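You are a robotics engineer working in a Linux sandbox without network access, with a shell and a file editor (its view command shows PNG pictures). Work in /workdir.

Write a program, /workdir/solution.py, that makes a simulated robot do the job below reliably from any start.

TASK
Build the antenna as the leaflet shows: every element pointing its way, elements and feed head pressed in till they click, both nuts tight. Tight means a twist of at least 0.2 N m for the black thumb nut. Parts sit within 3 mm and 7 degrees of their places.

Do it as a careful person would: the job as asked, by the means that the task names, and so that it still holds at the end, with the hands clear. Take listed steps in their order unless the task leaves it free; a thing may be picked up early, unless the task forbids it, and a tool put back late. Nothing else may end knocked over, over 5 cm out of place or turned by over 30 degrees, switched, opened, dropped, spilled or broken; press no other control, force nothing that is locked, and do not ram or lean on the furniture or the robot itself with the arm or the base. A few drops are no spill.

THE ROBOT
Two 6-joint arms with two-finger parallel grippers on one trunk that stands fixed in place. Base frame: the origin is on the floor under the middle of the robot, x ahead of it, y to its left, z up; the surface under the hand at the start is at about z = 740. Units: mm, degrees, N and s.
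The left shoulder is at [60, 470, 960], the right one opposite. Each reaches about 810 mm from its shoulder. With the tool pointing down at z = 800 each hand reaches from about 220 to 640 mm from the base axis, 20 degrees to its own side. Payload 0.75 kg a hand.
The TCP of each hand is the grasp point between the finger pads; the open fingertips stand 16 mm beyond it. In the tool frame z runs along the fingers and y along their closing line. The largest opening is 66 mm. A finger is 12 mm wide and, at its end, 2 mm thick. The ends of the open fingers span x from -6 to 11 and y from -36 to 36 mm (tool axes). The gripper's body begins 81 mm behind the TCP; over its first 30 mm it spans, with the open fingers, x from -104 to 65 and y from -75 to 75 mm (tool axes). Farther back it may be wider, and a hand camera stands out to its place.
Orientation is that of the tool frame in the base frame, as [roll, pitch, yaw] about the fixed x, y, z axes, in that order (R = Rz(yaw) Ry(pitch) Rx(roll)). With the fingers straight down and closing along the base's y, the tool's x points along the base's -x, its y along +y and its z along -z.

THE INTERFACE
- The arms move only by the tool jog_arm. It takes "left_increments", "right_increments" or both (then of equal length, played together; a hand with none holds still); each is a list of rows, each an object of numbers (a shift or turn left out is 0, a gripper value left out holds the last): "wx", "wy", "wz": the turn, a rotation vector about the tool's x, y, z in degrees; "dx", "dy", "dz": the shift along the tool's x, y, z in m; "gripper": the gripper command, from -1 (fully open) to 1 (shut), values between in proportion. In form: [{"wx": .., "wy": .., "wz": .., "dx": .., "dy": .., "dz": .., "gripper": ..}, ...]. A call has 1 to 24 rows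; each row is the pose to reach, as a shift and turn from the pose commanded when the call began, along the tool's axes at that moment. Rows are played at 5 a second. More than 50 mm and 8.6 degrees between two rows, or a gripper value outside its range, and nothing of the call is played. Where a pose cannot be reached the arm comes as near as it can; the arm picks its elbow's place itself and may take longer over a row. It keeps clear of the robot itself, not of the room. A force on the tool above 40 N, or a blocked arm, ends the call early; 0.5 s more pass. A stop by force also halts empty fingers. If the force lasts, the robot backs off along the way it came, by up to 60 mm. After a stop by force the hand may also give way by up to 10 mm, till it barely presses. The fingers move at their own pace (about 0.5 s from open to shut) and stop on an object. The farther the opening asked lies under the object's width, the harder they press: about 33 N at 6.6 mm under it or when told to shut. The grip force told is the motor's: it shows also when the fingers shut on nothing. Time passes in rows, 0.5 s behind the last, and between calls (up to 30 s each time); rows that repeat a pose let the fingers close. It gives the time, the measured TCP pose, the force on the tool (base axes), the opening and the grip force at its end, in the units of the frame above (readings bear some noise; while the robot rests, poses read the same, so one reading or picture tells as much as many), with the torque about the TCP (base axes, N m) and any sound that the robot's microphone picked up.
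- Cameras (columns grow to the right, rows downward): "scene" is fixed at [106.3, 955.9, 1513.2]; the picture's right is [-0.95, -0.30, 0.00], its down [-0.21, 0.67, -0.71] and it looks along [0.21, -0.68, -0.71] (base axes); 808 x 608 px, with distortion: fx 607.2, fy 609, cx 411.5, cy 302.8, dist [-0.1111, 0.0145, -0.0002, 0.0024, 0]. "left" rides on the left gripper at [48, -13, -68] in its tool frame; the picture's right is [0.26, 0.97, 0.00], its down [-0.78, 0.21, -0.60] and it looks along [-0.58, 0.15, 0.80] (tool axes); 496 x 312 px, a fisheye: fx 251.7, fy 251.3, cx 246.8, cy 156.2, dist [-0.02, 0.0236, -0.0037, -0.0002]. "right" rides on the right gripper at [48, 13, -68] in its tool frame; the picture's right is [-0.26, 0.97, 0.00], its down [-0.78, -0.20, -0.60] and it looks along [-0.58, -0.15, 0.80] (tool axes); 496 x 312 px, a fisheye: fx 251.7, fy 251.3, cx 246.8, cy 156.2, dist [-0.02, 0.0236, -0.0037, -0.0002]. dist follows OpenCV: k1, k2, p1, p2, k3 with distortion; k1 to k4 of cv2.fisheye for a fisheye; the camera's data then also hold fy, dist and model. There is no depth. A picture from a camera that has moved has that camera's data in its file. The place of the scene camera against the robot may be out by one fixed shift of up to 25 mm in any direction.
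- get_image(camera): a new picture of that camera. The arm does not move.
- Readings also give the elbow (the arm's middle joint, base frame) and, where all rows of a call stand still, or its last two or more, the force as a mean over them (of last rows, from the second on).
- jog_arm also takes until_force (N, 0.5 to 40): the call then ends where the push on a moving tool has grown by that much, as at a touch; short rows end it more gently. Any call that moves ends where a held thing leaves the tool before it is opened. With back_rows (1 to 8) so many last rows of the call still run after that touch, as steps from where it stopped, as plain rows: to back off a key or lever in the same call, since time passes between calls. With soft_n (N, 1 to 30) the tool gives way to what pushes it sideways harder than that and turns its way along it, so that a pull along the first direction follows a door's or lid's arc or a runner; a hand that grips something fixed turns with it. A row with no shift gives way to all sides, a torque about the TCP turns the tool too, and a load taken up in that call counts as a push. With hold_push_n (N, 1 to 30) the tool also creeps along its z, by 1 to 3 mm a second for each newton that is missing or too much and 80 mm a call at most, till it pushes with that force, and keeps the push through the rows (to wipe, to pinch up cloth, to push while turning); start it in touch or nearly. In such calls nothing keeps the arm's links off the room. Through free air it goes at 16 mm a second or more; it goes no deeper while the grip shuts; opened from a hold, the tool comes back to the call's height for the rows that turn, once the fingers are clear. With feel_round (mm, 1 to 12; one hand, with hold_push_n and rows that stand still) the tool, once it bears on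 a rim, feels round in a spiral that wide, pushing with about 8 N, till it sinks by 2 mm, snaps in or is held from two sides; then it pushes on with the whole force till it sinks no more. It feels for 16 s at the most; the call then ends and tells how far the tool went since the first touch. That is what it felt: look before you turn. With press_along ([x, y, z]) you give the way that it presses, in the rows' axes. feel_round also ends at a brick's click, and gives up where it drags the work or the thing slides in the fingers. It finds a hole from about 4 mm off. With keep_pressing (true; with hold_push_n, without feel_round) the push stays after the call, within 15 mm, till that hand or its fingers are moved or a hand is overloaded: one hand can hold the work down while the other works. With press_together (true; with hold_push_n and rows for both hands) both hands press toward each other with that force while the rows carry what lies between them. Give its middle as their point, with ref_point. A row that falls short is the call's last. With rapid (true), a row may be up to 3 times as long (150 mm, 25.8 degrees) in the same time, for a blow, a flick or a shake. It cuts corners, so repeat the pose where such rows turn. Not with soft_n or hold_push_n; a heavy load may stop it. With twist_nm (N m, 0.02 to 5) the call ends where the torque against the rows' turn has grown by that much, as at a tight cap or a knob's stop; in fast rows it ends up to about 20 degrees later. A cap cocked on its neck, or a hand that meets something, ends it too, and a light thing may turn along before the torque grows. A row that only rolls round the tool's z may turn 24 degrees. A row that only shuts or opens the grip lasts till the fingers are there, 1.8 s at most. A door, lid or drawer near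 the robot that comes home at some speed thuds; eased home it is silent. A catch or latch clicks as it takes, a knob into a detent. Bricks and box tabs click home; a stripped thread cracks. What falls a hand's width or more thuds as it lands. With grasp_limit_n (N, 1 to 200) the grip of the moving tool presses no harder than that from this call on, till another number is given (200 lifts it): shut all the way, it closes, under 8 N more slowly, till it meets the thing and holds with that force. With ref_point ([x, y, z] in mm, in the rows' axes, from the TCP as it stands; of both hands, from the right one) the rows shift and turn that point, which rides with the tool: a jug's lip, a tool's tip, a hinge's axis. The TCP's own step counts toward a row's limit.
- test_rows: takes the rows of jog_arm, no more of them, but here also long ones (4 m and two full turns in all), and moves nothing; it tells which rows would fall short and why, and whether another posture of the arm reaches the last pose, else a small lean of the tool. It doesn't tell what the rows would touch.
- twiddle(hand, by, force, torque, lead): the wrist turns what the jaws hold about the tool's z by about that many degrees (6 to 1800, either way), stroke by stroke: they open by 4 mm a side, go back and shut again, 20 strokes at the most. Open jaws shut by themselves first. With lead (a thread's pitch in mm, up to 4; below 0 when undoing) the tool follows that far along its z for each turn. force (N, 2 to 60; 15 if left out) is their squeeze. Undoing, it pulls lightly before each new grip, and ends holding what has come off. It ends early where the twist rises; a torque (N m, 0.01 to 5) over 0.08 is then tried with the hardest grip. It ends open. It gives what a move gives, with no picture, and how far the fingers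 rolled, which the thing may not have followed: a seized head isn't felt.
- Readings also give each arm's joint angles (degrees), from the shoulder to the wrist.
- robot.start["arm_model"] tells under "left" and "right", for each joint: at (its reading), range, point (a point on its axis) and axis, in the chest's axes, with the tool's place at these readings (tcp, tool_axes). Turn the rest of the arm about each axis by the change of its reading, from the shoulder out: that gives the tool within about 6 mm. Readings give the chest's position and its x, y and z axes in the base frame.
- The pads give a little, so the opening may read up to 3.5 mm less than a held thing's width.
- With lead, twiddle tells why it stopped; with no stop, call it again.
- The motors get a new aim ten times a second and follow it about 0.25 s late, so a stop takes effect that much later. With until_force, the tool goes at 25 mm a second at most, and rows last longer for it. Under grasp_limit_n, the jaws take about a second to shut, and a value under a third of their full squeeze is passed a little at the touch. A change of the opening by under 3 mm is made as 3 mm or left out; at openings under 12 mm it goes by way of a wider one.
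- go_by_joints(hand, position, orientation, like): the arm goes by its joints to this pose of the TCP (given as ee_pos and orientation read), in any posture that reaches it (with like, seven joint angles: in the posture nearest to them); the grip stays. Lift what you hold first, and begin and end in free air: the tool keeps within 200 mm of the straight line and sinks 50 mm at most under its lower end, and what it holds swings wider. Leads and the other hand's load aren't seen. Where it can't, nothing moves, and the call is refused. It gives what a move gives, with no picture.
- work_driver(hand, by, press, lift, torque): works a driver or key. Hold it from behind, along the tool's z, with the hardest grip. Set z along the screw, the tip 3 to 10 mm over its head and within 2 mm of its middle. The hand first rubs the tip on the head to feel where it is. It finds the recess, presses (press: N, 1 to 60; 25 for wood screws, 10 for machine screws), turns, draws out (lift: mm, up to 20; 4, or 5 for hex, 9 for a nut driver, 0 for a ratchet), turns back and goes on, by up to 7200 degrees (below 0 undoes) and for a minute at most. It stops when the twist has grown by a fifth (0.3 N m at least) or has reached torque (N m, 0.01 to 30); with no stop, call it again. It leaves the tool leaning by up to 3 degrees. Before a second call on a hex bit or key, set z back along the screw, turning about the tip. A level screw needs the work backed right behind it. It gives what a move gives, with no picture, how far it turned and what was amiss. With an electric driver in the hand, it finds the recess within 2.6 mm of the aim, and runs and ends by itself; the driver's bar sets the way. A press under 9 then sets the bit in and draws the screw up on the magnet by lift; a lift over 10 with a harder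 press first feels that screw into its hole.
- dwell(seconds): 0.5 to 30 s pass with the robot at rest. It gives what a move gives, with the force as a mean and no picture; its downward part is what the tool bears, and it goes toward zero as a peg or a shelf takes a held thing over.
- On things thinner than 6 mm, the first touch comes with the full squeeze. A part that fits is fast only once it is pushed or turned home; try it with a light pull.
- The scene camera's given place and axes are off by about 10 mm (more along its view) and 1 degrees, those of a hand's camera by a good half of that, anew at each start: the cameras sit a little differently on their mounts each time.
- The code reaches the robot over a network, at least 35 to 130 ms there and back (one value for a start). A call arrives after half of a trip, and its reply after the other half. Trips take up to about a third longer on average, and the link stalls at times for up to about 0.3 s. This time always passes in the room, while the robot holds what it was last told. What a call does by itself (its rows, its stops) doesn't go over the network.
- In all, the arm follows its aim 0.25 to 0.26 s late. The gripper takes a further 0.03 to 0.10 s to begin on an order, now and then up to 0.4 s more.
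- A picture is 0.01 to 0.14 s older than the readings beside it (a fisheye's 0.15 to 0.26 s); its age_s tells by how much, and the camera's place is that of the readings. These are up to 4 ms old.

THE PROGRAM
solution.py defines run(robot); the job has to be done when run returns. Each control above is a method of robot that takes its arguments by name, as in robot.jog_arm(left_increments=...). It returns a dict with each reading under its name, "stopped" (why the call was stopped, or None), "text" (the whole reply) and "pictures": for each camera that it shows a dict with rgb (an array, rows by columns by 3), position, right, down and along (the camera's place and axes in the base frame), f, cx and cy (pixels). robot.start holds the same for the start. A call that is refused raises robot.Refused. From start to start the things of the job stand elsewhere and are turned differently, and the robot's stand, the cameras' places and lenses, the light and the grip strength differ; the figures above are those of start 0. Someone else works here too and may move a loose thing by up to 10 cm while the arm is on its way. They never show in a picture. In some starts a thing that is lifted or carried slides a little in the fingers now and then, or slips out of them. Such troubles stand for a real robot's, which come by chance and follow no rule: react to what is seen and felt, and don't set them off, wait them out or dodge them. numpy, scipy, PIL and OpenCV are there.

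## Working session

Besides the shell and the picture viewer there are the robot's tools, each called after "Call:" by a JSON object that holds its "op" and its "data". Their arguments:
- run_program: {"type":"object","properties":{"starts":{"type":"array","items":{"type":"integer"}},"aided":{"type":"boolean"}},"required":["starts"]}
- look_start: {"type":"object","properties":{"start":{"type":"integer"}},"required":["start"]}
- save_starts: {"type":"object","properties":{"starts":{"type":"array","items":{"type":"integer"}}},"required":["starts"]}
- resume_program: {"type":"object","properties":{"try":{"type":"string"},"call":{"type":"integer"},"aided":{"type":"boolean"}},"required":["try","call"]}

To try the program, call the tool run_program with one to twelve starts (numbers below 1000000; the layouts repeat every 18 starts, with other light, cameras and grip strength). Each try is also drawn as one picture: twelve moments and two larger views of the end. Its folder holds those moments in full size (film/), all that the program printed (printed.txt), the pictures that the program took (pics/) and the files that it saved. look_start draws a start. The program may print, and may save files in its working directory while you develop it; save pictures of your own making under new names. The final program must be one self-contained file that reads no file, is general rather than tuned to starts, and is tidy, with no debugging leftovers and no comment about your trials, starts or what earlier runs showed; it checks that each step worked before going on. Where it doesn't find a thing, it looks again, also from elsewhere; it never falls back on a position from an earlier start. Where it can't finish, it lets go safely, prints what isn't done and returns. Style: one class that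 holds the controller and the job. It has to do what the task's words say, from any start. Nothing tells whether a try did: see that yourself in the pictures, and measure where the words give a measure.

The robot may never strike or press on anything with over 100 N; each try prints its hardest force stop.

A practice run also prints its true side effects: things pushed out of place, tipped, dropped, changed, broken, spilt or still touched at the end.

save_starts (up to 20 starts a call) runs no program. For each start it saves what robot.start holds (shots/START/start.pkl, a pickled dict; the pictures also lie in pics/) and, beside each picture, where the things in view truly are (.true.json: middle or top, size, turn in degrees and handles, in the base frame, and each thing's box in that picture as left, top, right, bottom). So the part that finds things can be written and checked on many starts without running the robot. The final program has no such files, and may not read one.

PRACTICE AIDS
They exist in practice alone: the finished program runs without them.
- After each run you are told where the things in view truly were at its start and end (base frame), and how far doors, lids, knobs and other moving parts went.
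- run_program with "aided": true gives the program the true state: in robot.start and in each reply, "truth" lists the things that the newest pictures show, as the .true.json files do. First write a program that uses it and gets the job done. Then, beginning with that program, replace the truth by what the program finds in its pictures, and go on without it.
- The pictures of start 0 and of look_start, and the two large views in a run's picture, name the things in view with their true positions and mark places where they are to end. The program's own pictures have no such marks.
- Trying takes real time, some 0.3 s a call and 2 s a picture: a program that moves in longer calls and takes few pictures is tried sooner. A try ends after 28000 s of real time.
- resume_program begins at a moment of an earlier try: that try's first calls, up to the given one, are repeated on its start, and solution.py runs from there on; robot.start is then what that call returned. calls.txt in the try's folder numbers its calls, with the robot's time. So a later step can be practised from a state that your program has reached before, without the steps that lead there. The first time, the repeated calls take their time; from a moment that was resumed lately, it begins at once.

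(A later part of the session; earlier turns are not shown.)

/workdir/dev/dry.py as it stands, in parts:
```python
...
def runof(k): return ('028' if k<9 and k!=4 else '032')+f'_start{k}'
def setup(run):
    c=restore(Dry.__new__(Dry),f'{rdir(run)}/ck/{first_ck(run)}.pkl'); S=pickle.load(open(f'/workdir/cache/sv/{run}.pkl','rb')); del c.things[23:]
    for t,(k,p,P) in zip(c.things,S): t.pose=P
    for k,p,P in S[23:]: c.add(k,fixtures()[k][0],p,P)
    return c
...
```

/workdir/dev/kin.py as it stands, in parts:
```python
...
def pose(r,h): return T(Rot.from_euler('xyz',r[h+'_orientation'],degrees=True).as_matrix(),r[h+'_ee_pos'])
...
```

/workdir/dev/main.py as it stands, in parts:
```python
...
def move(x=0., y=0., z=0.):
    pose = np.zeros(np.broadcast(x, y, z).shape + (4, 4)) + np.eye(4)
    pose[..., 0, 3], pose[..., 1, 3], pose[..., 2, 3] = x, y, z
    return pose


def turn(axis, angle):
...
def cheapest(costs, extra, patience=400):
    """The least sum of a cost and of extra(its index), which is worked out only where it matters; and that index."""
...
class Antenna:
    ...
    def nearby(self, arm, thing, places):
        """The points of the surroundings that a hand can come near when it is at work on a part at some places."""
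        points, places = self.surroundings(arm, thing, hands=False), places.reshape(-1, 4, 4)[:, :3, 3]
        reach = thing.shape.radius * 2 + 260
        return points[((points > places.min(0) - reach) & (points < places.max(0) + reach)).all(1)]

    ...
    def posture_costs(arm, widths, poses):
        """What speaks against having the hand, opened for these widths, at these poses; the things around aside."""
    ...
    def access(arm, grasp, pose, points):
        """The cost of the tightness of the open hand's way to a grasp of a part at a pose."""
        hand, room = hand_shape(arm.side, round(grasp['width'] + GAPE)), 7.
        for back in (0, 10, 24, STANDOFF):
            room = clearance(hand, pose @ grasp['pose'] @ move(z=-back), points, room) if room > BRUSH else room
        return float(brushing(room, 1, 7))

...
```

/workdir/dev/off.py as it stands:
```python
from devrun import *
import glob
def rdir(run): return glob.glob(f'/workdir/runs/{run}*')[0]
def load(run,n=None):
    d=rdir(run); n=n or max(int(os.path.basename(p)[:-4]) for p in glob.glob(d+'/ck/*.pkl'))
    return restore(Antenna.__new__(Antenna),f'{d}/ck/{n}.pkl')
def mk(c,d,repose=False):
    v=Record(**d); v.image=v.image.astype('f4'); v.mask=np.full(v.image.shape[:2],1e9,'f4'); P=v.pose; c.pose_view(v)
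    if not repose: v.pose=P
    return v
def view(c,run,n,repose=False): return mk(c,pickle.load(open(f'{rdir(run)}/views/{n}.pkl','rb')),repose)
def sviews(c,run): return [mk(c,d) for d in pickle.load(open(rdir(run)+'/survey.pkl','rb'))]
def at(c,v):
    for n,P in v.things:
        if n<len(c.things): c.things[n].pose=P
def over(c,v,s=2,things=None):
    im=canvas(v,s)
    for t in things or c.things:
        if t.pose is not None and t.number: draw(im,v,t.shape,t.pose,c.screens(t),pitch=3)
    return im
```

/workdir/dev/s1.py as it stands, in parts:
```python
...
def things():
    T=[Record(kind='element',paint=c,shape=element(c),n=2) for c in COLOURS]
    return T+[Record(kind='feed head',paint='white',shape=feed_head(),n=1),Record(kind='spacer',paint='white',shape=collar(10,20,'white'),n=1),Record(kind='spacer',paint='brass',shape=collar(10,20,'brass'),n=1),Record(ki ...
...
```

```bash
cd /workdir/src; cat g_plan.py h_ctl.py
```

```text
# ---------------------------------------------------------------- planning: room, grasps and routes from hand to hand

SHUT = 0.
STANDOFF, HOVER = 40., 4.5
HOPELESS = 70.                              # the cost from which a way is not worth trying
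BRUSH = -2.5                                # the room with which a hand may brush past a thing, for want of a better way
GAPE = 9.                                   # by how much the fingers open beyond what they are to take


@functools.lru_cache(maxsize=None)
def hand_shape(side, width):
    """Fingers, rail, the housings on either side of it, and wrist; all but the fingers with a little room to spare."""
    body = [box((-20, 18), (-78, 78), (-120, -88)), box((15, 64), (-14 - 13 * side, 14 - 13 * side), (-113, -86)),
            np.vstack([box((-115, -20), (-25, 25), (-160, -106)), box((-44, -20), (-25, 25), (-99,))]),
            box((-45, 35), (-36, 36), (-260, -120))]
    fingers = [finger_solid(k, width, FINGER) for k in (1, -1)]
    return make_shape([(corners, 'black') for corners in fingers + body], spacing=6.)


def clearance(shape, pose, points, limit=16.):
    """How far a shape at a pose keeps from the points, up to a limit."""
    local = (points - pose[:3, 3]) @ pose[:3, :3]
    local = local[((local > shape.bounds[:, 0].min(0) - limit) & (local < shape.bounds[:, 1].max(0) + limit)).all(1)]
    for planes, (low, high) in zip(shape.planes, shape.bounds):
        near = local[((local > low - limit) & (local < high + limit)).all(1)]
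        limit = min(limit, (near @ planes[:, :3].T + planes[:, 3]).max(1).min(initial=limit))
        if limit < BRUSH:
            break
    return max(limit, -4.)


def headroom(shape, poses):
    """How far a shape keeps above the bench top."""
    return (poses[..., 2, :3] @ shape.corners.T).min(-1) + poses[..., 2, 3] - TABLE


def crowding(room, least, enough):
    """The cost of having so little room."""
    return np.where(room < least, np.inf, 6 * np.clip((enough - room) / (enough - least), 0, 1) ** 2)


def brushing(room, least, enough):
    """The same where less room than the least will do as a last resort, as the soft arm gives way."""
    return crowding(np.maximum(room, least), least, enough) + 3 * crowding(room, BRUSH, least) + 8 * (room < least)


def body_room(side, poses, width):
    """How far a hand at these poses keeps from the zones round its base and shoulder that the robot will not enter."""
    finger = np.array([(0, 2, 0), (-10, 9, -21), (8, 9, -21), (-15, 17, -42), (13, 17, -42), (-28, 26, -66), (22, 28, -66)])
    finger = finger + [0, width / 2, 0]
    points = np.vstack([finger, finger * [1, -1, 1], box((-30, 22), (-70, 70), (-90, -130)),
                        box((-108, -70, 62), (0,), (-90,)), (-108, 0, -160)])
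    room, near = np.full(poses.shape[:-2], 99.), (poses[..., 0, 3] < 380) & (poses[..., 2, 3] < 1000)
    x, y, z = np.moveaxis(apply(poses[near], points), -1, 0)
    room[near] = np.minimum(np.maximum(x - 176, z - 835), np.maximum(np.hypot(x - 60, y - 470 * side) - 104, z - 916)).min(-1)
    return room


def strain(side, poses, width=OPEN):
    """The cost of having the fingertips at these poses, for the nearness of the joints' limits and of the robot itself."""
    return crowding(leeway(solve_joints(side, poses @ inv(TIP))), 2, 18) + crowding(body_room(side, poses, width), 4, 26)


def lean(poses):
    return angle_between(poses[..., :3, 2], (0, 0, -1))


def pinches(frames, width, pitches, depths, cost, firm=False, passing=False):
    """Grasps that close along the y of one of the frames. depths: how far the tips pass its origin, and what that costs.
    A firm grasp will do to mount the part, a passing one to hold it between two others."""
    rows = [(pose @ turn('y', pitch) @ turn('z', flip) @ move(z=depth), width, cost + extra + min(abs(pitch), 60) / 30,
             firm and abs(pitch) <= 45, passing and pitch % 30 == 0 and not extra)
            for pose, pitch, flip, (depth, extra) in itertools.product(frames, pitches, (0, 180), depths.items())]
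    return np.array(rows, [('pose', float, (4, 4)), ('width', float), ('cost', float), ('firm', bool), ('passing', bool)])


def make_grasps(kind, shape):
    all_round, slanted = range(-180, 180, 15), range(-45, 46, 15)
    if kind == 'element':
        end = shape.corners[:, 0].max()
        sets = [pinches([DOWN], 18, all_round, {3: 0, 0: 1, -2: 3}, 0, firm=True),
                pinches([move(z=-6) @ turn('x', 90) @ DOWN], 28, all_round, {3: 0}, 5),
                pinches([turn('z', 90) @ DOWN], 18, [pitch for pitch in all_round if 30 <= pitch % 90 <= 60], {-5: 0}, 6)]
        for along, pitch in itertools.product((21, 31, 42, 54, 70, 90, 115, end - 6), slanted):
            if along < end - 4:
                corner, frames = 4.9 * abs(np.sin(np.radians(pitch))), move(along) @ turn('x', np.arange(0, 360, 15)) @ DOWN
                depths = {(past - corner) / np.cos(np.radians(pitch)): cost for past, cost in ((8, 0), (5, .3), (3.8, 1), (2.7, 2.5))}
                sets.append(pinches(frames, 8, [pitch], depths, 1 + abs(along - 42) / 20, passing=along <= 70))
    elif kind == 'feed head':
        sides = turn('z', np.array([0, 90])) @ DOWN
        sets = [pinches(sides, 22, all_round, {4: 0, 0: 1, -3: 2}, 0, firm=True, passing=True),
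                pinches(move(z=-20) @ sides, 8, all_round, {3: 0}, 2, passing=True)]
    elif kind == 'upper boom':
        sets = [pinches([move(0, -174 - off, -10) @ turn('y', roll) @ turn('z', 90) @ DOWN], 20, slanted, {6: 0, 3: 1},
                        (off / 16) ** 2, firm=roll == 0 and abs(off) < 30, passing=abs(off) < 30)
                for off in (0, -12, 12, -26, 26, -42, 42) for roll in (0, 90, 180, 270)]
    else:
        sides = move(z=1.5 * (kind == 'nut')) @ turn('z', np.arange(0, 180, 15)) @ DOWN
        ends = [sides] + [turn('x', 180) @ sides] * (kind == 'spacer')
        width = 2 * shape.corners[:, 0].max()
        sets = [pinches(np.concatenate(ends), width, slanted, {4: 0, 1: 1, -2: 3}, 0, firm=True, passing=True),
                pinches(sides, width, (-120, -105, -90, -75, -60, 60, 75, 90, 105, 120, 150, 180, -150), {4: 0, 1: 1}, 1)]
    return np.concatenate(sets)


def stances(thing, grasps):
    """For each grasp, the ways in which the open hand may stand: square to the part, or askew, so that the pads turn it.
    A rod turns far, a block only a little, and neither while the peg stands in a hole."""
    yaws = {'element': (0, -20, 20, -40, 40, -60, 60), 'feed head': (0, -20, 20)}.get(thing.kind, (0,))
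    yaw, pitch = np.array([(yaw, 0) for yaw in yaws] + [(0, 10)] * (thing.kind == 'upper boom')).T
    ways, square = np.repeat(grasps[:, None], len(yaw), 1), thing.pose @ grasps['pose'][:, None]
    ways['pose'] = inv(thing.pose) @ placed(turn('y', pitch) @ turn('z', yaw) @ square, square[..., :3, 3])
    ways['width'] = np.minimum(ways['width'] + abs(yaw) * (ways['width'] < 10) / 3 + (abs(yaw) + pitch) / 4, OPEN - GAPE)
    ways['cost'] += 7 * (abs(yaw) + pitch > 0) + abs(yaw) / 8
    ways['cost'][abs(yaw) > np.where(grasps['width'][:, None] < 10, 60, 20) * (thing.pose[2, 2] < .9)] = np.inf
    return ways


def attitudes(kind, shape):
    """The turns of a part that leave it the same, that leave it looking nearly the same, and in which it lies at rest."""
    quarters, spins, plain = np.arange(0, 360, 90), turn('z', np.arange(0, 360, 15)), np.eye(4)[None]
    if kind == 'element':
        rolls = turn('x', quarters)
        return plain, rolls, turn('y', np.degrees(4.3 / shape.corners[:, 0].max())) @ rolls[1:]
    if kind == 'upper boom':
        rolls = move(z=-10) @ turn('y', quarters) @ move(z=10)
        return plain, rolls, rolls
    if kind == 'feed head':
        faces = np.concatenate([turn('x', quarters), turn('y', quarters[1::2])])
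        return turn('z', quarters), faces, faces[1:]
    ends = turn('x', quarters[::2])
    if kind == 'nut':
        return spins, ends, ends
    return np.concatenate([spins, spins @ ends[1]]), plain, np.concatenate([ends, turn('x', 90) @ spins[::2]])


def cheapest(costs, extra, patience=400):
    """The least sum of a cost and of extra(its index), which is worked out only where it matters; and that index."""
    best = np.inf, None
    for index in np.argsort(costs)[:patience]:
        if not costs[index] < best[0] - .3:
            break
        best = min(best, (costs[index] + extra(index), index), key=lambda pair: pair[0])
    return best


def cheapest_chain(nodes, edges, check_node, check_edge, bound, patience=1500):
    """The cheapest way through layers of nodes with matrices of edges between them. The checks give further costs."""
    checked, best = set(), (bound, None)
    for _ in range(patience):
        totals, back = nodes[0], []
        for edge, node in zip(edges, nodes[1:]):
            sums = totals[:, None] + edge
            back.append(sums.argmin(0))
            totals = sums[back[-1], np.arange(len(node))] + node
        chain = [totals.argmin()]
        total = totals[chain[0]]
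        if not total < best[0] - 1:
            break
        for pointers in back[::-1]:
            chain.insert(0, pointers[chain[0]])
        for item in [*enumerate(chain), *zip(itertools.count(), chain, chain[1:])]:
            if item not in checked and total < best[0]:
                checked.add(item)
                costs, check = (nodes, check_node) if len(item) == 2 else (edges, check_edge)
                extra = check(*item)
                costs[item[0]][item[1:]] += extra
                total += extra
        if total < best[0]:
            best = total, chain
    return best


def meeting_poses(left, right):
    """Poses of a part at which two hands with these grasps might meet in front of the robot, and their costs."""
    x, y, z, yaw, pitch, roll = (axis.ravel() for axis in np.meshgrid(
        (350, 410), (0, 70), TABLE + np.array([150, 190]), (0, -30, 30), (0, 30), (0, -25, 25)))
    down = unit(left[:3, 2] + right[:3, 2])
    across = frame((left[:3, 3] + right[:3, 3]) / 2, down, np.cross(left[:3, 2], right[:3, 2]))
    poses = move(x, y, z) @ turn('z', yaw) @ turn('y', -pitch) @ turn('x', roll) @ turn('x', 180) @ inv(across)
    return poses, (x - 350) / 200 + (z - TABLE - 150) / 40 + (abs(yaw) + pitch + abs(roll)) / 100


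def passing_costs(held, wanted):
    """A first estimate of the costs of passing a part from each of some grasps to each of others."""
    angle = angle_between(held[:, None, :3, 2], wanted[:, :3, 2])
    apart = norm(held[:, None, :3, 3] - wanted[:, :3, 3], axis=-1)
    crossed = abs(held[:, :3, 1] @ wanted[:, :3, 1].T) < .3
    return np.where((angle > 65) & (angle < 150) & ((apart > 14) | crossed), abs(angle - 100) / 30, np.inf)

class Antenna:
    """The controller and the job. A step that goes wrong raises RuntimeError, and the job takes it up again."""

    def __init__(self, robot):
        self.robot = robot
        self.arms = [Record(name=name, side=side, errors=USUAL_ERRORS, sightings=[], lead=np.zeros(6), masks={},
                            gain=None, load=None, parked=False) for name, side in (('left', 1), ('right', -1))]
        self.things, self.tried, self.snapped, self.dice = [], None, False, np.random.default_rng(0)
        self.add('robot', robot_base(), 'black', np.eye(4))
        self.boom = self.add('lower boom', lower_boom(), 'many')
        for colour in COLOURS:
            self.add_parts('element', colour, element(colour), 2)
        self.add_parts('spacer', 'brass', spacer('brass'))
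        self.add_parts('spacer', 'white', spacer('white'))
        self.add_parts('upper boom', 'many', upper_boom())
        self.add_parts('nut', 'black', thumb_nut(), 2)
        self.add_parts('feed head', 'white', feed_head())
        self.steps = self.leaflet_steps()
        self.read(robot.start)
        for arm in self.arms:
            picture = robot.start['pictures'][arm.name]
            arm.mount = inv(arm.tool @ TIP) @ frame(picture['position'], picture['along'], picture['right'])

    def add(self, kind, shape, paint, pose=None, loose=False, **more):
        self.things.append(Record(number=len(self.things), kind=kind, shape=shape, paint=paint, pose=pose, loose=loose, **more))
        return self.things[-1]

    def add_parts(self, kind, paint, shape, count=1):
        same, alike, resting = attitudes(kind, shape)
        for _ in range(count):
            self.add(kind, shape, paint, loose=True, same=same, alike=alike, resting=resting, grasps=make_grasps(kind, shape),
                     last_seen=None, vain_searches=0)

    def other(self, arm):
        return self.arms[arm is self.arms[0]]

    def holder(self, thing):
        return next((arm for arm in self.arms if arm.load is thing), None)

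    # ------------------------------------------------------------ moving

    def read(self, reply):
        self.reply = reply
        self.snapped |= bool(re.search('heard.*(snap|click)', reply['text']))
        for arm in self.arms:
            arm.tool = move(*reply[arm.name + '_ee_pos'])
            arm.tool[:3, :3] = Rotation.from_euler('xyz', reply[arm.name + '_orientation'], degrees=True).as_matrix()
            arm.opening = reply[arm.name + '_gripper_width']
            self.take_readings(arm, solve_joints(arm.side, arm.tool))
        return reply

    @staticmethod
    def take_readings(arm, readings):
        arm.readings = readings
        arm.joints = readings + joint_errors(arm.side, readings, arm.errors)
        arm.pose = links(arm.side, arm.joints)[-1] @ TIP
        if arm.load:
            arm.load.pose = arm.pose @ inv(arm.grasp['pose'])

    def jog(self, arm, steps, opening=None, **options):
        """Plays steps (mm and degrees) from the commanded pose of the tool."""
        rows = [dict(zip(('dx', 'dy', 'dz', 'wx', 'wy', 'wz'), (step * [.001, .001, .001, 1, 1, 1]).tolist()))
                for step in np.asarray(steps, float)]
        if opening is not None:
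            rows = [dict(row, gripper=float(np.clip(1 - 2 * opening / OPEN, -1, 1))) for row in rows]
        try:
            return self.read(self.robot.jog_arm(**{arm.name + '_increments': rows}, **options))
        except self.robot.Refused as refusal:
            raise RuntimeError(f'a move of the {arm.name} arm was refused: {refusal}') from refusal

    def follow(self, arm, path, opening=None, extra=0., **until):
        """Leads the joints through true angles, one set a row, aiming each ahead by as much as friction holds it back.
        until: what is to end the move early. Tells whether that came about."""
        reached, lead, aims = arm.readings, np.clip(arm.lead, -FRICTION, FRICTION), [arm.readings + arm.lead]
        for target in path - joint_errors(arm.side, path, arm.errors):
            moving = abs(target - reached) > .02
            lead, reached = np.where(moving, np.sign(target - reached) * FRICTION, lead), np.where(moving, target, reached)
            aims.append(reached + lead * (1 + extra))
        poses = links(arm.side, aims - SAG)[-1]
        far, turned = gap(poses[:-1], poses[1:])
        counts = np.maximum(far / 44, turned / 7.8).astype(int) + 1
        aims = np.vstack([aims[0], *[np.linspace(a, b, n + 1)[1:] for a, b, n in zip(aims, aims[1:], counts)], aims[-1]])
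        poses = links(arm.side, aims - SAG)[-1]
        for first in range(0, len(poses) - 1, 24):
            last = min(first + 24, len(poses) - 1)
            stopped = self.jog(arm, to_step(inv(poses[first]) @ poses[first + 1:last + 1]), opening, **until)['stopped']
            far, turned = gap(arm.tool, poses[last])
            if stopped or not until and (far > 40 or turned > 9):
                pressing = not stopped and norm(self.reply[arm.name + '_contact_force']) > 18
                arm.lead = aims[last] - arm.readings if pressing else SAG
                if until:
                    return True
                raise RuntimeError(f'the {arm.name} arm was stopped: {stopped or "it fell short"}')
        arm.lead = lead
        return False

    def bear(self, arm, path, forces, **until):
        """Follows a path while the hand bears straight down on something with some forces, one a row."""
        path = path - np.outer(forces, give(arm.side, arm.joints))
        stopped = self.follow(arm, path, **until)
        arm.lead = arm.lead + (path[-1] - arm.joints) * (not stopped)
        return stopped

    def line(self, arm, goal, opening=None, pace=12.):
        """Moves the fingertips straight to a pose, easing in."""
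        far, turned = gap(arm.pose, goal)
        shares = np.linspace(0, 1, int(max(far / pace, turned / 4) + 2.5))[1:]
        path = solve_joints(arm.side, between(arm.pose, goal, np.sin(shares * np.pi / 2)) @ inv(TIP))
        if leeway(path).min() < -4:
            raise RuntimeError(f'the {arm.name} arm cannot reach that far')
        self.follow(arm, path, opening)

    def settle(self, arm, goal, tolerances, point=(0, 0, 0)):
        """Nudges the joints until a point that rides with the hand is where it is when the hand is at the goal.
        tolerances: along and about the room's axes. Joints that need not turn back for it do most of the work.
        Where the hand meets something, it gives up and takes back the nudges that went into pressing."""
        stuck, owed, best, idle = np.zeros(6), np.zeros(6), np.inf, 0
        for _ in range(14):
            poses = links(arm.side, arm.joints + np.r_[np.zeros((1, 6)), np.eye(6) / 10])[-1] @ TIP
            errors = np.c_[apply(poses, point) - apply(goal, point), to_step(poses @ inv(goal))[:, 3:]] / tolerances
            if abs(errors[0]).max() < 1:
                return True
            idle = idle + 1 if abs(norm(errors[0]) - best) < .15 * best else 0
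            best = best if idle else norm(errors[0])
            if idle > 2:
                break
            slopes, effort = (errors[1:] - errors[0]).T * 10, np.full(6, .5)
            for _ in range(2):
                change = -np.linalg.solve(slopes.T @ slopes + np.diag(effort), slopes.T @ errors[0])
                effort = np.where(change * arm.lead < 0, 40 * FRICTION, .5)
            change = np.where(abs(change) * norm(slopes, axis=0) > .25, .85 * change, 0)
            before, extra = arm.joints, np.where(change * arm.lead < 0, -CAUTION, .3 * (stuck * change > 0))
            self.follow(arm, (arm.joints + change)[None], extra=extra)
            stuck = np.where((arm.joints - before) * change < .25 * change ** 2, change, 0)
            owed = np.where((stuck != 0) | (change == 0), owed + stuck + extra * arm.lead, 0)
        arm.lead = arm.lead + owed
        self.follow(arm, arm.joints[None])
        return False

    def sweep(self, arm, stations, opening=None, pace=32.):
        """Moves by the joints through stations of true angles."""
        path = joint_path(arm.side, [arm.joints, *stations], pace)
        self.follow(arm, np.vstack([path[1:-1], path[-1] + (path[-2] - path[-1]) * np.array([[.45], [.15], [0]])]), opening)


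    def surroundings(self, arm, *apart, hands=True):
        """Points on all that an arm has to keep clear of."""
        other = self.other(arm)
        bodies = [(thing.shape, thing.pose) for thing in self.things
                  if thing.pose is not None and thing is not arm.load and thing not in apart]
        bodies += [(hand_shape(other.side, round(other.opening)), other.pose)] * hands
        return np.vstack([apply(pose, shape.cloud) for shape, pose in bodies])

    @staticmethod
    def room(arm, pose, points, opening=None):
        """How far a hand at a pose, and what it holds, keep from the points and from the bench."""
        bodies = [(hand_shape(arm.side, round(opening or arm.opening)), pose)]
        if arm.load:
            bodies.append((arm.load.shape, pose @ inv(arm.grasp['pose'])))
        return min(min(clearance(shape, place, points), headroom(shape, place)) for shape, place in bodies)

    def travel(self, arm, goal, opening=None):
        """Moves by the joints to a pose, round whatever is in the way."""
        def joints_at(pose):
            return np.clip(solve_joints(arm.side, pose @ inv(TIP)), LOWEST + 1, HIGHEST - 1)

        def trouble(index):
            poses = links(arm.side, joint_path(arm.side, [arm.joints, *ways[index]], 10))[-1] @ TIP
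            steps = np.arange(len(poses))
            needed = np.minimum(15, np.minimum(ends[0] - 2 + 2 * steps, ends[1] - 2 + 2 * steps[::-1]))
            margin = body_room(arm.side, poses, widest)
            cost = 2 * max(0, min(22, margin[0], margin[-1]) - margin.min())
            for step in np.argsort(poses[:, 2, 3]):
                room = self.room(arm, poses[step], points, widest)
                cost += max(0, needed[step] - room) ** 2 / 5
                if cost > 60 or room < min(3, needed[step]):
                    return np.inf
            return cost

        def exits(pose):
            poses = [move(z=height) @ pose for height in (0, 40, 100, 170)]
            return [joints_at(pose) for pose in poses + [pose @ move(z=-back) for back in (60, 130) if lean(pose) > 15]]

        points, widest, end = self.surroundings(arm), max(arm.opening, opening or 0), joints_at(goal)
        ends = [self.room(arm, pose, points, widest) for pose in (arm.pose, goal)]
        ways = [[end]]
        for first, last in itertools.product(exits(arm.pose), exits(goal)):
            middle = links(arm.side, (first + last) / 2)[-1] @ TIP
            ways.append([first, last, end])
            ways += [[first, joints_at(placed(middle, (x, middle[1, 3], z))), last, end] for x, z in ((380, 950), (420, 1030))]
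        lengths = np.array([norm(np.diff([arm.joints, *way], axis=0), axis=1).sum() / 25 for way in ways])
        index = cheapest(lengths, trouble)[1]
        if index is None:
            raise RuntimeError(f'the {arm.name} arm finds no free way')
        arm.parked = False
        self.sweep(arm, ways[index], opening)

    def park(self, arm):
        if not arm.parked:
            self.travel(arm, move(280, 540 * arm.side, 1000) @ DOWN)
            arm.parked = True

    def set_fingers(self, arm, opening):
        self.jog(arm, np.zeros((3, 6)), opening)
```

```bash
cd /workdir; ls runs | tail -30; ls shots | head -40; cat dev/ex10.py; cat dev/dry.py | head -60
```

```text
033_start21
033_start22
033_start23
034_start0
034_start36
035_start38
035_start42
035_start43
035_start45
035_start46
035_start47
035_start48
035_start49
035_start50
035_start51
035_start52
035_start53
036_start54
036_start55
036_start56
036_start57
036_start58
036_start59
036_start60
036_start61
036_start62
036_start63
036_start64
036_start65
037_start8
0
1
10
11
12
13
14
15
16
17
2
3
4
5
6
7
8
9
from dry import *
c=setup(runof(8)); t=c.things[10]
pu=Antenna.pushing
def p2(s,arm,t,spots):
    t0=time.time(); r=pu(s,arm,t,spots); print(arm.name,np.round(spots).tolist(),'reach %.0f'%s.reach_cost(t),'effort %.0f'%r[0],r[1] and [(lean(p).round(),round(s.room(arm,p,s.nearby(arm,t,t.pose),.1),1)) for p in r[1]],'%.0fs'%(time.time()-t0)); return r
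Dry.pushing=p2
c.shove(t)
from off import *
def first_ck(run): return min(int(os.path.basename(p)[:-4]) for p in glob.glob(rdir(run)+'/ck/*.pkl'))
class Dry(Antenna):
    def pick(s,arm,t,g,stance):
        arm.load,arm.grasp=t,g; s.log.append(f'p{arm.name[0]}'+('*' if stance['width']>g['width'] else '')+'%.0f'%lean(t.pose@g['pose'])); t.pose=move(z=40)@t.pose
    def hand_over(s,giver,g):
        k=s.other(giver); k.load,k.grasp,giver.load=giver.load,g,None; s.log.append('h')
    def lay_down(s,arm,goal):
        arm.load.pose=s.bedded(arm.load,goal); arm.load=None; s.log.append('L%s'%goal[:2,3].round().astype(int).tolist())
    def search(s,t,v=()): raise RuntimeError('missing')
def runof(k): return ('028' if k<9 and k!=4 else '032')+f'_start{k}'
def setup(run):
    c=restore(Dry.__new__(Dry),f'{rdir(run)}/ck/{first_ck(run)}.pkl'); S=pickle.load(open(f'/workdir/cache/sv/{run}.pkl','rb')); del c.things[23:]
    for t,(k,p,P) in zip(c.things,S): t.pose=P
    for k,p,P in S[23:]: c.add(k,fixtures()[k][0],p,P)
    return c
def dry(run,upto=None):
    c=setup(run); c.steps=c.leaflet_steps(); out=[]; t0=time.time(); c.allot(); t1=time.time()
    for step in c.steps:
        c.log=[]; P=step.part.pose
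        try: c.make_way(step)
        except RuntimeError as e: c.log.append('!!'+str(e))
        if not c.log and P is not None and c.foresee(step,False)>c.reach_cost(step.part)+2.5: c.log=['stay']
        if c.log: out.append('<%d %s %s %s>'%(step.number,nm(step.part),P if P is None else P[:3,3].round().astype(int).tolist(),' '.join(c.log)))
    t2=time.time()
    for i,step in enumerate(c.steps):
        t=c.choose(step); G=step.base.pose@step.place; c.log=[]
        if i==upto: return c,step,t,G
        if t.pose is not None:
            r=c.route(t,G@t.same); P=t.pose
            if not r.holds:
                try: c.fetch(t,G@t.same)
                except RuntimeError as e: c.log.append('!!'+str(e))
                for a in c.arms: a.load=None
            out.append('%.0f/%d'%(r.cost,len(r.holds or []))+('*' if r.holds and r.stance['width']>r.holds[0][1]['width'] else '')+(' [%d %s %s %s]'%(i,nm(t),P[:3,3].round().astype(int).tolist(),' '.join(c.log)) if r.cost>45 else ''))
        t.pose=G; t.loose=False
    print(run,'%.0f+%.0f+%.0fs'%(t1-t0,t2-t1,time.time()-t2),' '.join(out),flush=True)
if __name__=='__main__':
    for r in sys.argv[1:]: dry(runof(int(r)))
```

```bash
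cd /workdir; ls runs/037_start8 runs/037_start8/film runs/036_start62 runs/036_start62/film; ls shots/8 shots/8/pics; cat runs/037_start8/printed.txt | tail -20
```

```text
runs/036_start62:
calls.txt
ck
film
film.png
log.pkl
notes.txt
pics
printed.txt
solution.py
views

runs/036_start62/film:
00_0s.png
01_52s.png
02_107s.png
03_158s.png
04_338s.png
05_585s.png
06_898s.png
07_1181s.png
08_1464s.png
09_1712s.png
10_2105s.png
11_2589s.png

runs/037_start8:
calls.txt
ck
film
film.png
log.pkl
notes.txt
pics
printed.txt
solution.py
views

runs/037_start8/film:
00_0s.png
01_12s.png
02_30s.png
03_42s.png
04_63s.png
05_79s.png
06_101s.png
07_114s.png
08_140s.png
09_156s.png
10_186s.png
11_206s.png
shots/8:
pics
start.pkl

shots/8/pics:
000_left.json
000_left.png
000_left.true.json
000_right.json
000_right.png
000_right.true.json
000_scene.json
000_scene.png
000_scene.true.json
```

View /workdir/shots/8/pics/000_scene.png

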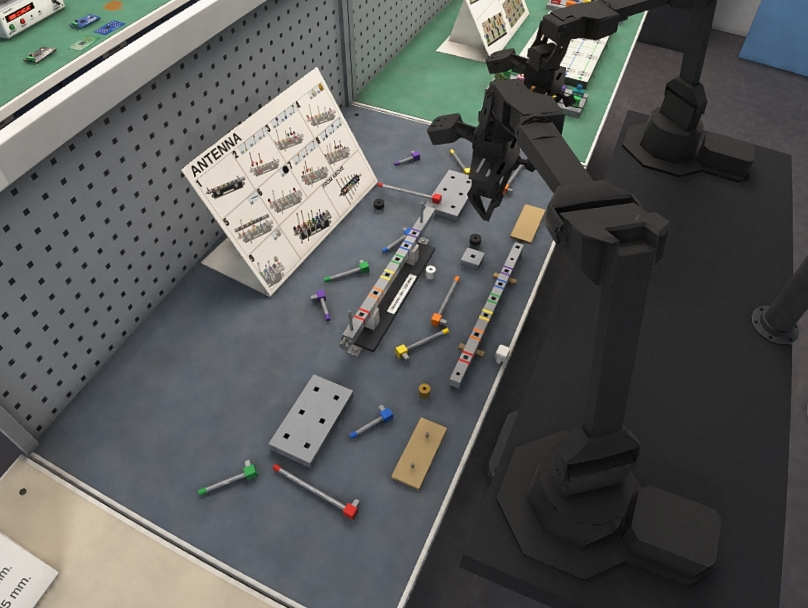

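```bash
cd /workdir/dev; export OMP_NUM_THREADS=1 OPENBLAS_NUM_THREADS=1; cat > ex11.py <<'E'
from dry import *
c=setup(runof(8))
for t in c.things:
    if t.pose is not None: print(t.number,t.kind,t.paint,t.pose[:3,3].round().tolist(),'x',t.pose[:3,0].round(2).tolist(),'z',t.pose[:3,2].round(2).tolist(), np.ptp(t.shape.corners,axis=0).round().tolist())
E
python3 ex11.py; cat ex9.py; cat ex8.py
```

```text
0 shoulders black [0.0, 0.0, 0.0] x [1.0, 0.0, 0.0] z [0.0, 0.0, 1.0] [211.0, 1200.0, 260.0]
1 lower boom many [507.0, 313.0, 810.0] x [1.0, -0.0, 0.0] z [0.0, 0.0, 1.0] [20.0, 380.0, 77.0]
2 element red [370.0, 588.0, 751.0] x [0.99, -0.1, -0.03] z [0.1, 1.0, 0.0] [159.0, 18.0, 28.0]
3 element red [522.0, -127.0, 771.0] x [1.0, -0.0, -0.06] z [0.06, -0.0, 1.0] [159.0, 18.0, 28.0]
4 element orange [393.0, 184.0, 750.0] x [0.03, -1.0, -0.04] z [1.0, 0.03, 0.0] [134.0, 18.0, 28.0]
5 element orange [397.0, -254.0, 750.0] x [-0.08, -1.0, -0.04] z [1.0, -0.08, 0.0] [134.0, 18.0, 28.0]
6 element yellow [423.0, 280.0, 750.0] x [-0.56, -0.83, -0.04] z [0.83, -0.56, 0.0] [113.0, 18.0, 28.0]
7 element yellow [498.0, -273.0, 751.0] x [0.69, -0.72, -0.05] z [0.72, 0.7, 0.0] [113.0, 18.0, 28.0]
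8 element green [547.0, 600.0, 751.0] x [0.66, 0.74, -0.06] z [-0.75, 0.67, 0.0] [96.0, 18.0, 28.0]
9 element green [584.0, 118.0, 750.0] x [0.7, 0.71, -0.06] z [-0.71, 0.71, -0.0] [96.0, 18.0, 28.0]
10 element blue [536.0, -6.0, 759.0] x [0.49, 0.85, -0.2] z [-0.87, 0.5, 0.0] [81.0, 18.0, 28.0]
11 element blue [391.0, 412.0, 751.0] x [0.54, 0.84, -0.07] z [-0.84, 0.54, 0.0] [81.0, 18.0, 28.0]
12 element purple [628.0, 225.0, 750.0] x [-0.68, 0.73, -0.09] z [-0.73, -0.68, -0.0] [69.0, 18.0, 28.0]
13 element purple [642.0, -281.0, 750.0] x [0.63, 0.78, -0.06] z [-0.78, 0.63, -0.0] [69.0, 18.0, 28.0]
14 spacer brass [351.0, 341.0, 750.0] x [1.0, -0.0, -0.0] z [0.0, -0.0, 1.0] [20.0, 20.0, 20.0]
15 spacer white [452.0, 74.0, 750.0] x [1.0, 0.01, 0.0] z [-0.0, 0.0, 1.0] [20.0, 20.0, 20.0]
16 upper boom many [307.0, 293.0, 767.0] x [1.0, -0.0, -0.0] z [0.0, -0.0, 1.0] [20.0, 380.0, 20.0]
17 nut black [644.0, -74.0, 749.0] x [1.0, 0.01, 0.0] z [-0.0, 0.0, 1.0] [25.0, 25.0, 17.0]
18 nut black [400.0, -57.0, 748.0] x [1.0, -0.0, -0.0] z [0.0, -0.0, 1.0] [25.0, 25.0, 17.0]
19 feed head white [250.0, 206.0, 751.0] x [1.0, -0.04, -0.0] z [-0.04, -1.0, 0.0] [22.0, 22.0, 36.0]
20 stand white [507.0, 313.0, 810.0] x [1.0, -0.0, 0.0] z [0.0, 0.0, 1.0] [24.0, 368.0, 68.0]
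21 base plate black [507.0, 313.0, 810.0] x [1.0, -0.0, 0.0] z [0.0, 0.0, 1.0] [70.0, 300.0, 8.0]
22 leaflet many [710.0, 53.0, 740.0] x [0.99, -0.09, 0.05] z [-0.05, 0.0, 1.0] [153.0, 420.0, 261.0]
23 rack white [503.0, 474.0, 763.0] x [1.0, -0.0, 0.0] z [-0.0, -0.0, 1.0] [80.0, 150.0, 22.0]
24 rack white [500.0, -176.0, 762.0] x [1.0, -0.0, 0.0] z [-0.0, 0.0, 1.0] [80.0, 150.0, 22.0]
25 holder white [386.0, -1.0, 757.0] x [1.0, -0.0, -0.0] z [0.0, -0.0, 1.0] [40.0, 40.0, 18.0]
26 tray wood [313.0, 449.0, 748.0] x [1.0, -0.0, 0.0] z [-0.0, 0.0, 1.0] [48.0, 120.0, 8.0]
27 tray wood [311.0, -165.0, 747.0] x [1.0, -0.0, 0.0] z [-0.0, -0.0, 1.0] [48.0, 120.0, 8.0]
28 rest wood [306.0, 120.0, 748.0] x [1.0, -0.0, 0.0] z [-0.0, -0.0, 1.0] [48.0, 212.0, 8.0]
from dry import *
c=setup(runof(8)); t=c.things[10]; P0=t.pose; end=t.shape.corners[:,0].max()
for name,pv in (('block',apply(P0,(0,0,0))),('cap',apply(P0,(end,0,0)))):
    out=[]
    for a in range(-120,61,15):
        t.pose=move(*pv)@turn('z',a)@move(*-pv)@P0; out.append((a,round(min(99,c.reach_cost(t)))))
    print(name,out)
for d in range(0,360,45):
    out=[]
    for l in (15,30,45,60):
        t.pose=move(l*np.cos(np.radians(d)),l*np.sin(np.radians(d)))@P0; out.append(round(min(99,c.reach_cost(t))))
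    print(d,out)
from dry import *
c=setup(runof(8)); t=c.things[10]
def clr(shape,pose,points,limit=8.):
    local = (points - pose[:3, 3]) @ pose[:3, :3]; out=[]
    for planes, (low, high) in zip(shape.planes, shape.bounds):
        near = local[((local > low - limit) & (local < high + limit)).all(1)]
        out.append((near @ planes[:, :3].T + planes[:, 3]).max(1).min(initial=limit))
    return np.array(out)
rod=t.pose[:3,0]; az=np.degrees(np.arctan2(rod[1],rod[0]))
for arm in c.arms:
    pts=c.nearby(arm,t,t.pose); pts=pts[norm(pts-t.pose[:3,3],axis=1)<330]; R=[]
    for along in (0,21,35,50,68):
        p=apply(t.pose,(along,0,0)); p[2]=max(TABLE+2,p[2]-5)
        d,l,s=(a.ravel() for a in np.meshgrid(np.arange(-180,180,10),np.arange(15,66,5),np.arange(0,360,15)))
        P=move(*p)@turn('z',d)@turn('y',-l)@turn('z',s)@DOWN
        ok=leeway(solve_joints(arm.side,P@inv(TIP)))>3
        for i in np.nonzero(ok)[0]:
            y=P[i,:3,1]; ask=np.degrees(np.arcsin(abs(y@rod))); tilt=np.degrees(np.arcsin(abs(y[2])))
            q=clr(hand_shape(arm.side,0),P[i],pts); R.append((q.min(),along,d[i],l[i],s[i],ask,tilt,q.argmin()))
    R=np.array(R); print(arm.name,len(R))
    for lo,hi in ((0,20),(20,45),(45,60),(60,90)):
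        S=R[(R[:,5]>=lo)&(R[:,5]<hi)]; print(lo,hi,(S[:,0]>1).sum()); print(S[np.argsort(-S[:,0])[:4]].round(1))
```

```bash
cd /workdir/dev; export OMP_NUM_THREADS=1 OPENBLAS_NUM_THREADS=1; cat > ex12.py <<'E'
from dry import *
c=setup(runof(8)); t=c.things[10]
course, slope, spin = (axis.ravel() for axis in np.meshgrid(range(-180, 180, 10), range(0, 75, 5), range(0, 360, 15)))
turns = turn('z', course) @ turn('y', -slope) @ turn('z', spin) @ DOWN
shut={'width': -GAPE, 'pose': np.eye(4)}
arm=c.arms[int(sys.argv[1])]
pts=c.nearby(arm,t,t.pose); pts=pts[norm(pts-t.pose[:3,3],axis=1)<330]
print(arm.name,'   x:',list(range(505,600,12)))
for y in range(80,-45,-15):
    row=[]
    for x in range(505,600,12):
        z=752 if x<548 and y>-45 else 744
        P=move(x,y,z)@turns; costs=c.posture_costs(arm,-GAPE,P)
        cost,i=cheapest(costs,lambda k:c.access(arm,shut,P[k],pts),1200)
        row.append('     -      ' if i is None else '%3.0f(%4d,%2d)'%(cost,course[i],slope[i]))
    print('%4d'%y,' '.join(row),flush=True)
E
(python3 ex12.py 0 > /tmp/a0.txt &  python3 ex12.py 1 > /tmp/a1.txt; wait); cat /tmp/a0.txt /tmp/a1.txt
```

```text
left    x: [505, 517, 529, 541, 553, 565, 577, 589]
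  80  29(   0,45)      -            -            -         7( -80,25)   5( -70,25)   6( -40,20)   7( -60,25)
  65      -            -            -        12( -90,40)   9( -80,25)   7( -70,25)   9( -40,20)  11( -70,35)
  50      -            -            -        13( -90,40)  13( -80,30)   9( -70,25)  12( -50,25)  15( -60,30)
  35   8(   0,50)      -            -        15( -90,40)  28( -80,30)  13( -70,30)      -            -      
  20   7( -10,45)      -            -            -            -        36( -60,30)      -            -      
   5   8( -20,50)  29(   0,60)      -            -            -            -            -            -      
 -10   7( -20,55)      -            -            -            -            -            -            -      
 -25   6( -20,55)  34( -10,55)      -            -            -            -            -            -      
 -40   8( -20,55)  37( -20,60)      -            -            -            -            -            -      
right    x: [505, 517, 529, 541, 553, 565, 577, 589]
  80      -            -            -            -            -            -            -            -      
  65      -            -            -            -            -            -            -            -      
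  50      -            -            -            -            -            -            -            -      
  35  10(  20,50)  29(  20,60)      -            -            -            -            -            -      
  20  10(  20,45)  30(  10,60)      -            -            -            -            -            -      
   5   8(  20,45)      -            -            -            -            -            -            -      
 -10   6(  20,45)      -            -            -            -        31(  70,40)  31(  60,40)  25(  50,40)
 -25   5(  10,45)  32(  10,55)  30(  90,45)  23(  80,50)  13(  70,30)  12(  70,35)  10(  60,35)  11(  40,35)
 -40   3(  10,45)  20(  90,45)   7(  90,40)   4(  70,40)   5(  60,35)   6(  50,30)   6(  40,30)   7(  40,35)
```

```bash
cd /workdir/dev; export OMP_NUM_THREADS=1 OPENBLAS_NUM_THREADS=1; timeout 500 python3 ex9.py; sed -n 1,131p ../src/c_models.py | grep -n -A14 "def stand\|def base_plate\|def element\|def finger_solid"
```

```text
block [(-120, 15), (-105, 15), (-90, 17), (-75, 24), (-60, 35), (-45, 99), (-30, 56), (-15, 65), (0, 99), (15, 99), (30, 99), (45, 44), (60, 43)]
cap [(-120, 37), (-105, 39), (-90, 53), (-75, 28), (-60, 22), (-45, 45), (-30, 99), (-15, 61), (0, 99), (15, 99), (30, 99), (45, 99), (60, 99)]
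0 [99, 78, 99, 99]
45 [99, 33, 29, 35]
90 [99, 79, 67, 30]
135 [60, 36, 37, 26]
180 [43, 23, 24, 15]
225 [61, 37, 13, 11]
270 [99, 61, 23, 9]
315 [99, 99, 32, 12]
45:def base_plate():
46-    return make_shape([(box((-35, 35), (-312, -12), (FLOOR, FLOOR + 8)), 'black')], spacing=6)
47-
48-
49:def stand():
50-    solids = [(barrel(8, (16, 36), 12)[:, [0, 2, 1]] - [0, 0, 10], 'metal')]
51-    solids += [(box((-12, 12), (-12 - place, 12 - place), (FLOOR + 8, -20)), 'metal') for place in (68, 252)]
52-    solids += [(box((-10, 10), (-10 - place, 10 - place), (FLOOR, FLOOR + 5)), 'metal') for place in (2, 322)]
53-    return make_shape(solids)
54-
55-
56-def robot_base():
57-    """The front of the slab that the arms stand on, and their shoulders."""
58-    shoulders = [barrel(radius, heights) + [60, 470 * side, 0] for side in (1, -1)
59-                 for radius, heights in ((105, (826, 845)), (80, (845, 1030)))]
60-    return make_shape([(corners, 'black') for corners in shoulders + [box((130, 168), (-600, 600), (770, 826))]], spacing=10)
61-
62-
63:def element(colour):
64-    end = LENGTHS[COLOURS.index(colour)] - 9
65-    return make_shape([(bevelled((9, 9, 8), 1.4), colour), (box((-3.9, 3.9), (-3.9, 3.9), (-20, -8)), 'metal'),
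66-                       (barrel(4, (9, end - 12), 12)[:, ::-1], 'metal'), (barrel(4.7, (end - 12, end), 12)[:, ::-1], colour)])
67-
68-
69-def feed_head():
70-    """Its shaded sides are no brighter than the bench, so its outline is treated like that of bare metal."""
71-    shape = make_shape([(bevelled((11, 11, 11), 2.5), 'metal'), (box((-3.9, 3.9), (-3.9, 3.9), (-25, -11)), 'metal')],
72-                       outline(ring(4.1, 11.8, 12), 'brass'))
73-    shape.patches = [(shape.patches[0][0], 'white'), shape.patches[1], (ring(2, 11.8, 4), 'brass')]
74-    return shape
75-
76-
77-def spacer(paint):
--
116:def finger_solid(side, width, depths):
117-    """A finger between some of its cross sections."""
118-    return np.array([(x, side * (width / 2 + y), -depth) for depth in depths for x, y in FINGER[depth]])
119-
120-
121-def finger_outline(width):
122-    """The edges of the open fingers that the hand's own camera sees against the bench."""
123-    marks = []
124-    for side in (-1, 1):
125-        def corner(x, y, depth):
126-            return np.array([x, side * (width / 2 - .18 + y), -depth])
127-        marks += [(corner(-4.2, 0, 0), corner(4.2, 0, 0), (0, -side, .3), 'black'),
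128-                  (corner(-5.26, .1, 1), corner(-19.42, 4.04, 40), (0, -side, 0), 'black'),
129-                  (corner(5.19, 2.53, 1.5), corner(9.65, 12.46, 24), (1, 0, .5), 'black')]
130-    return make_shape([], marks)
```

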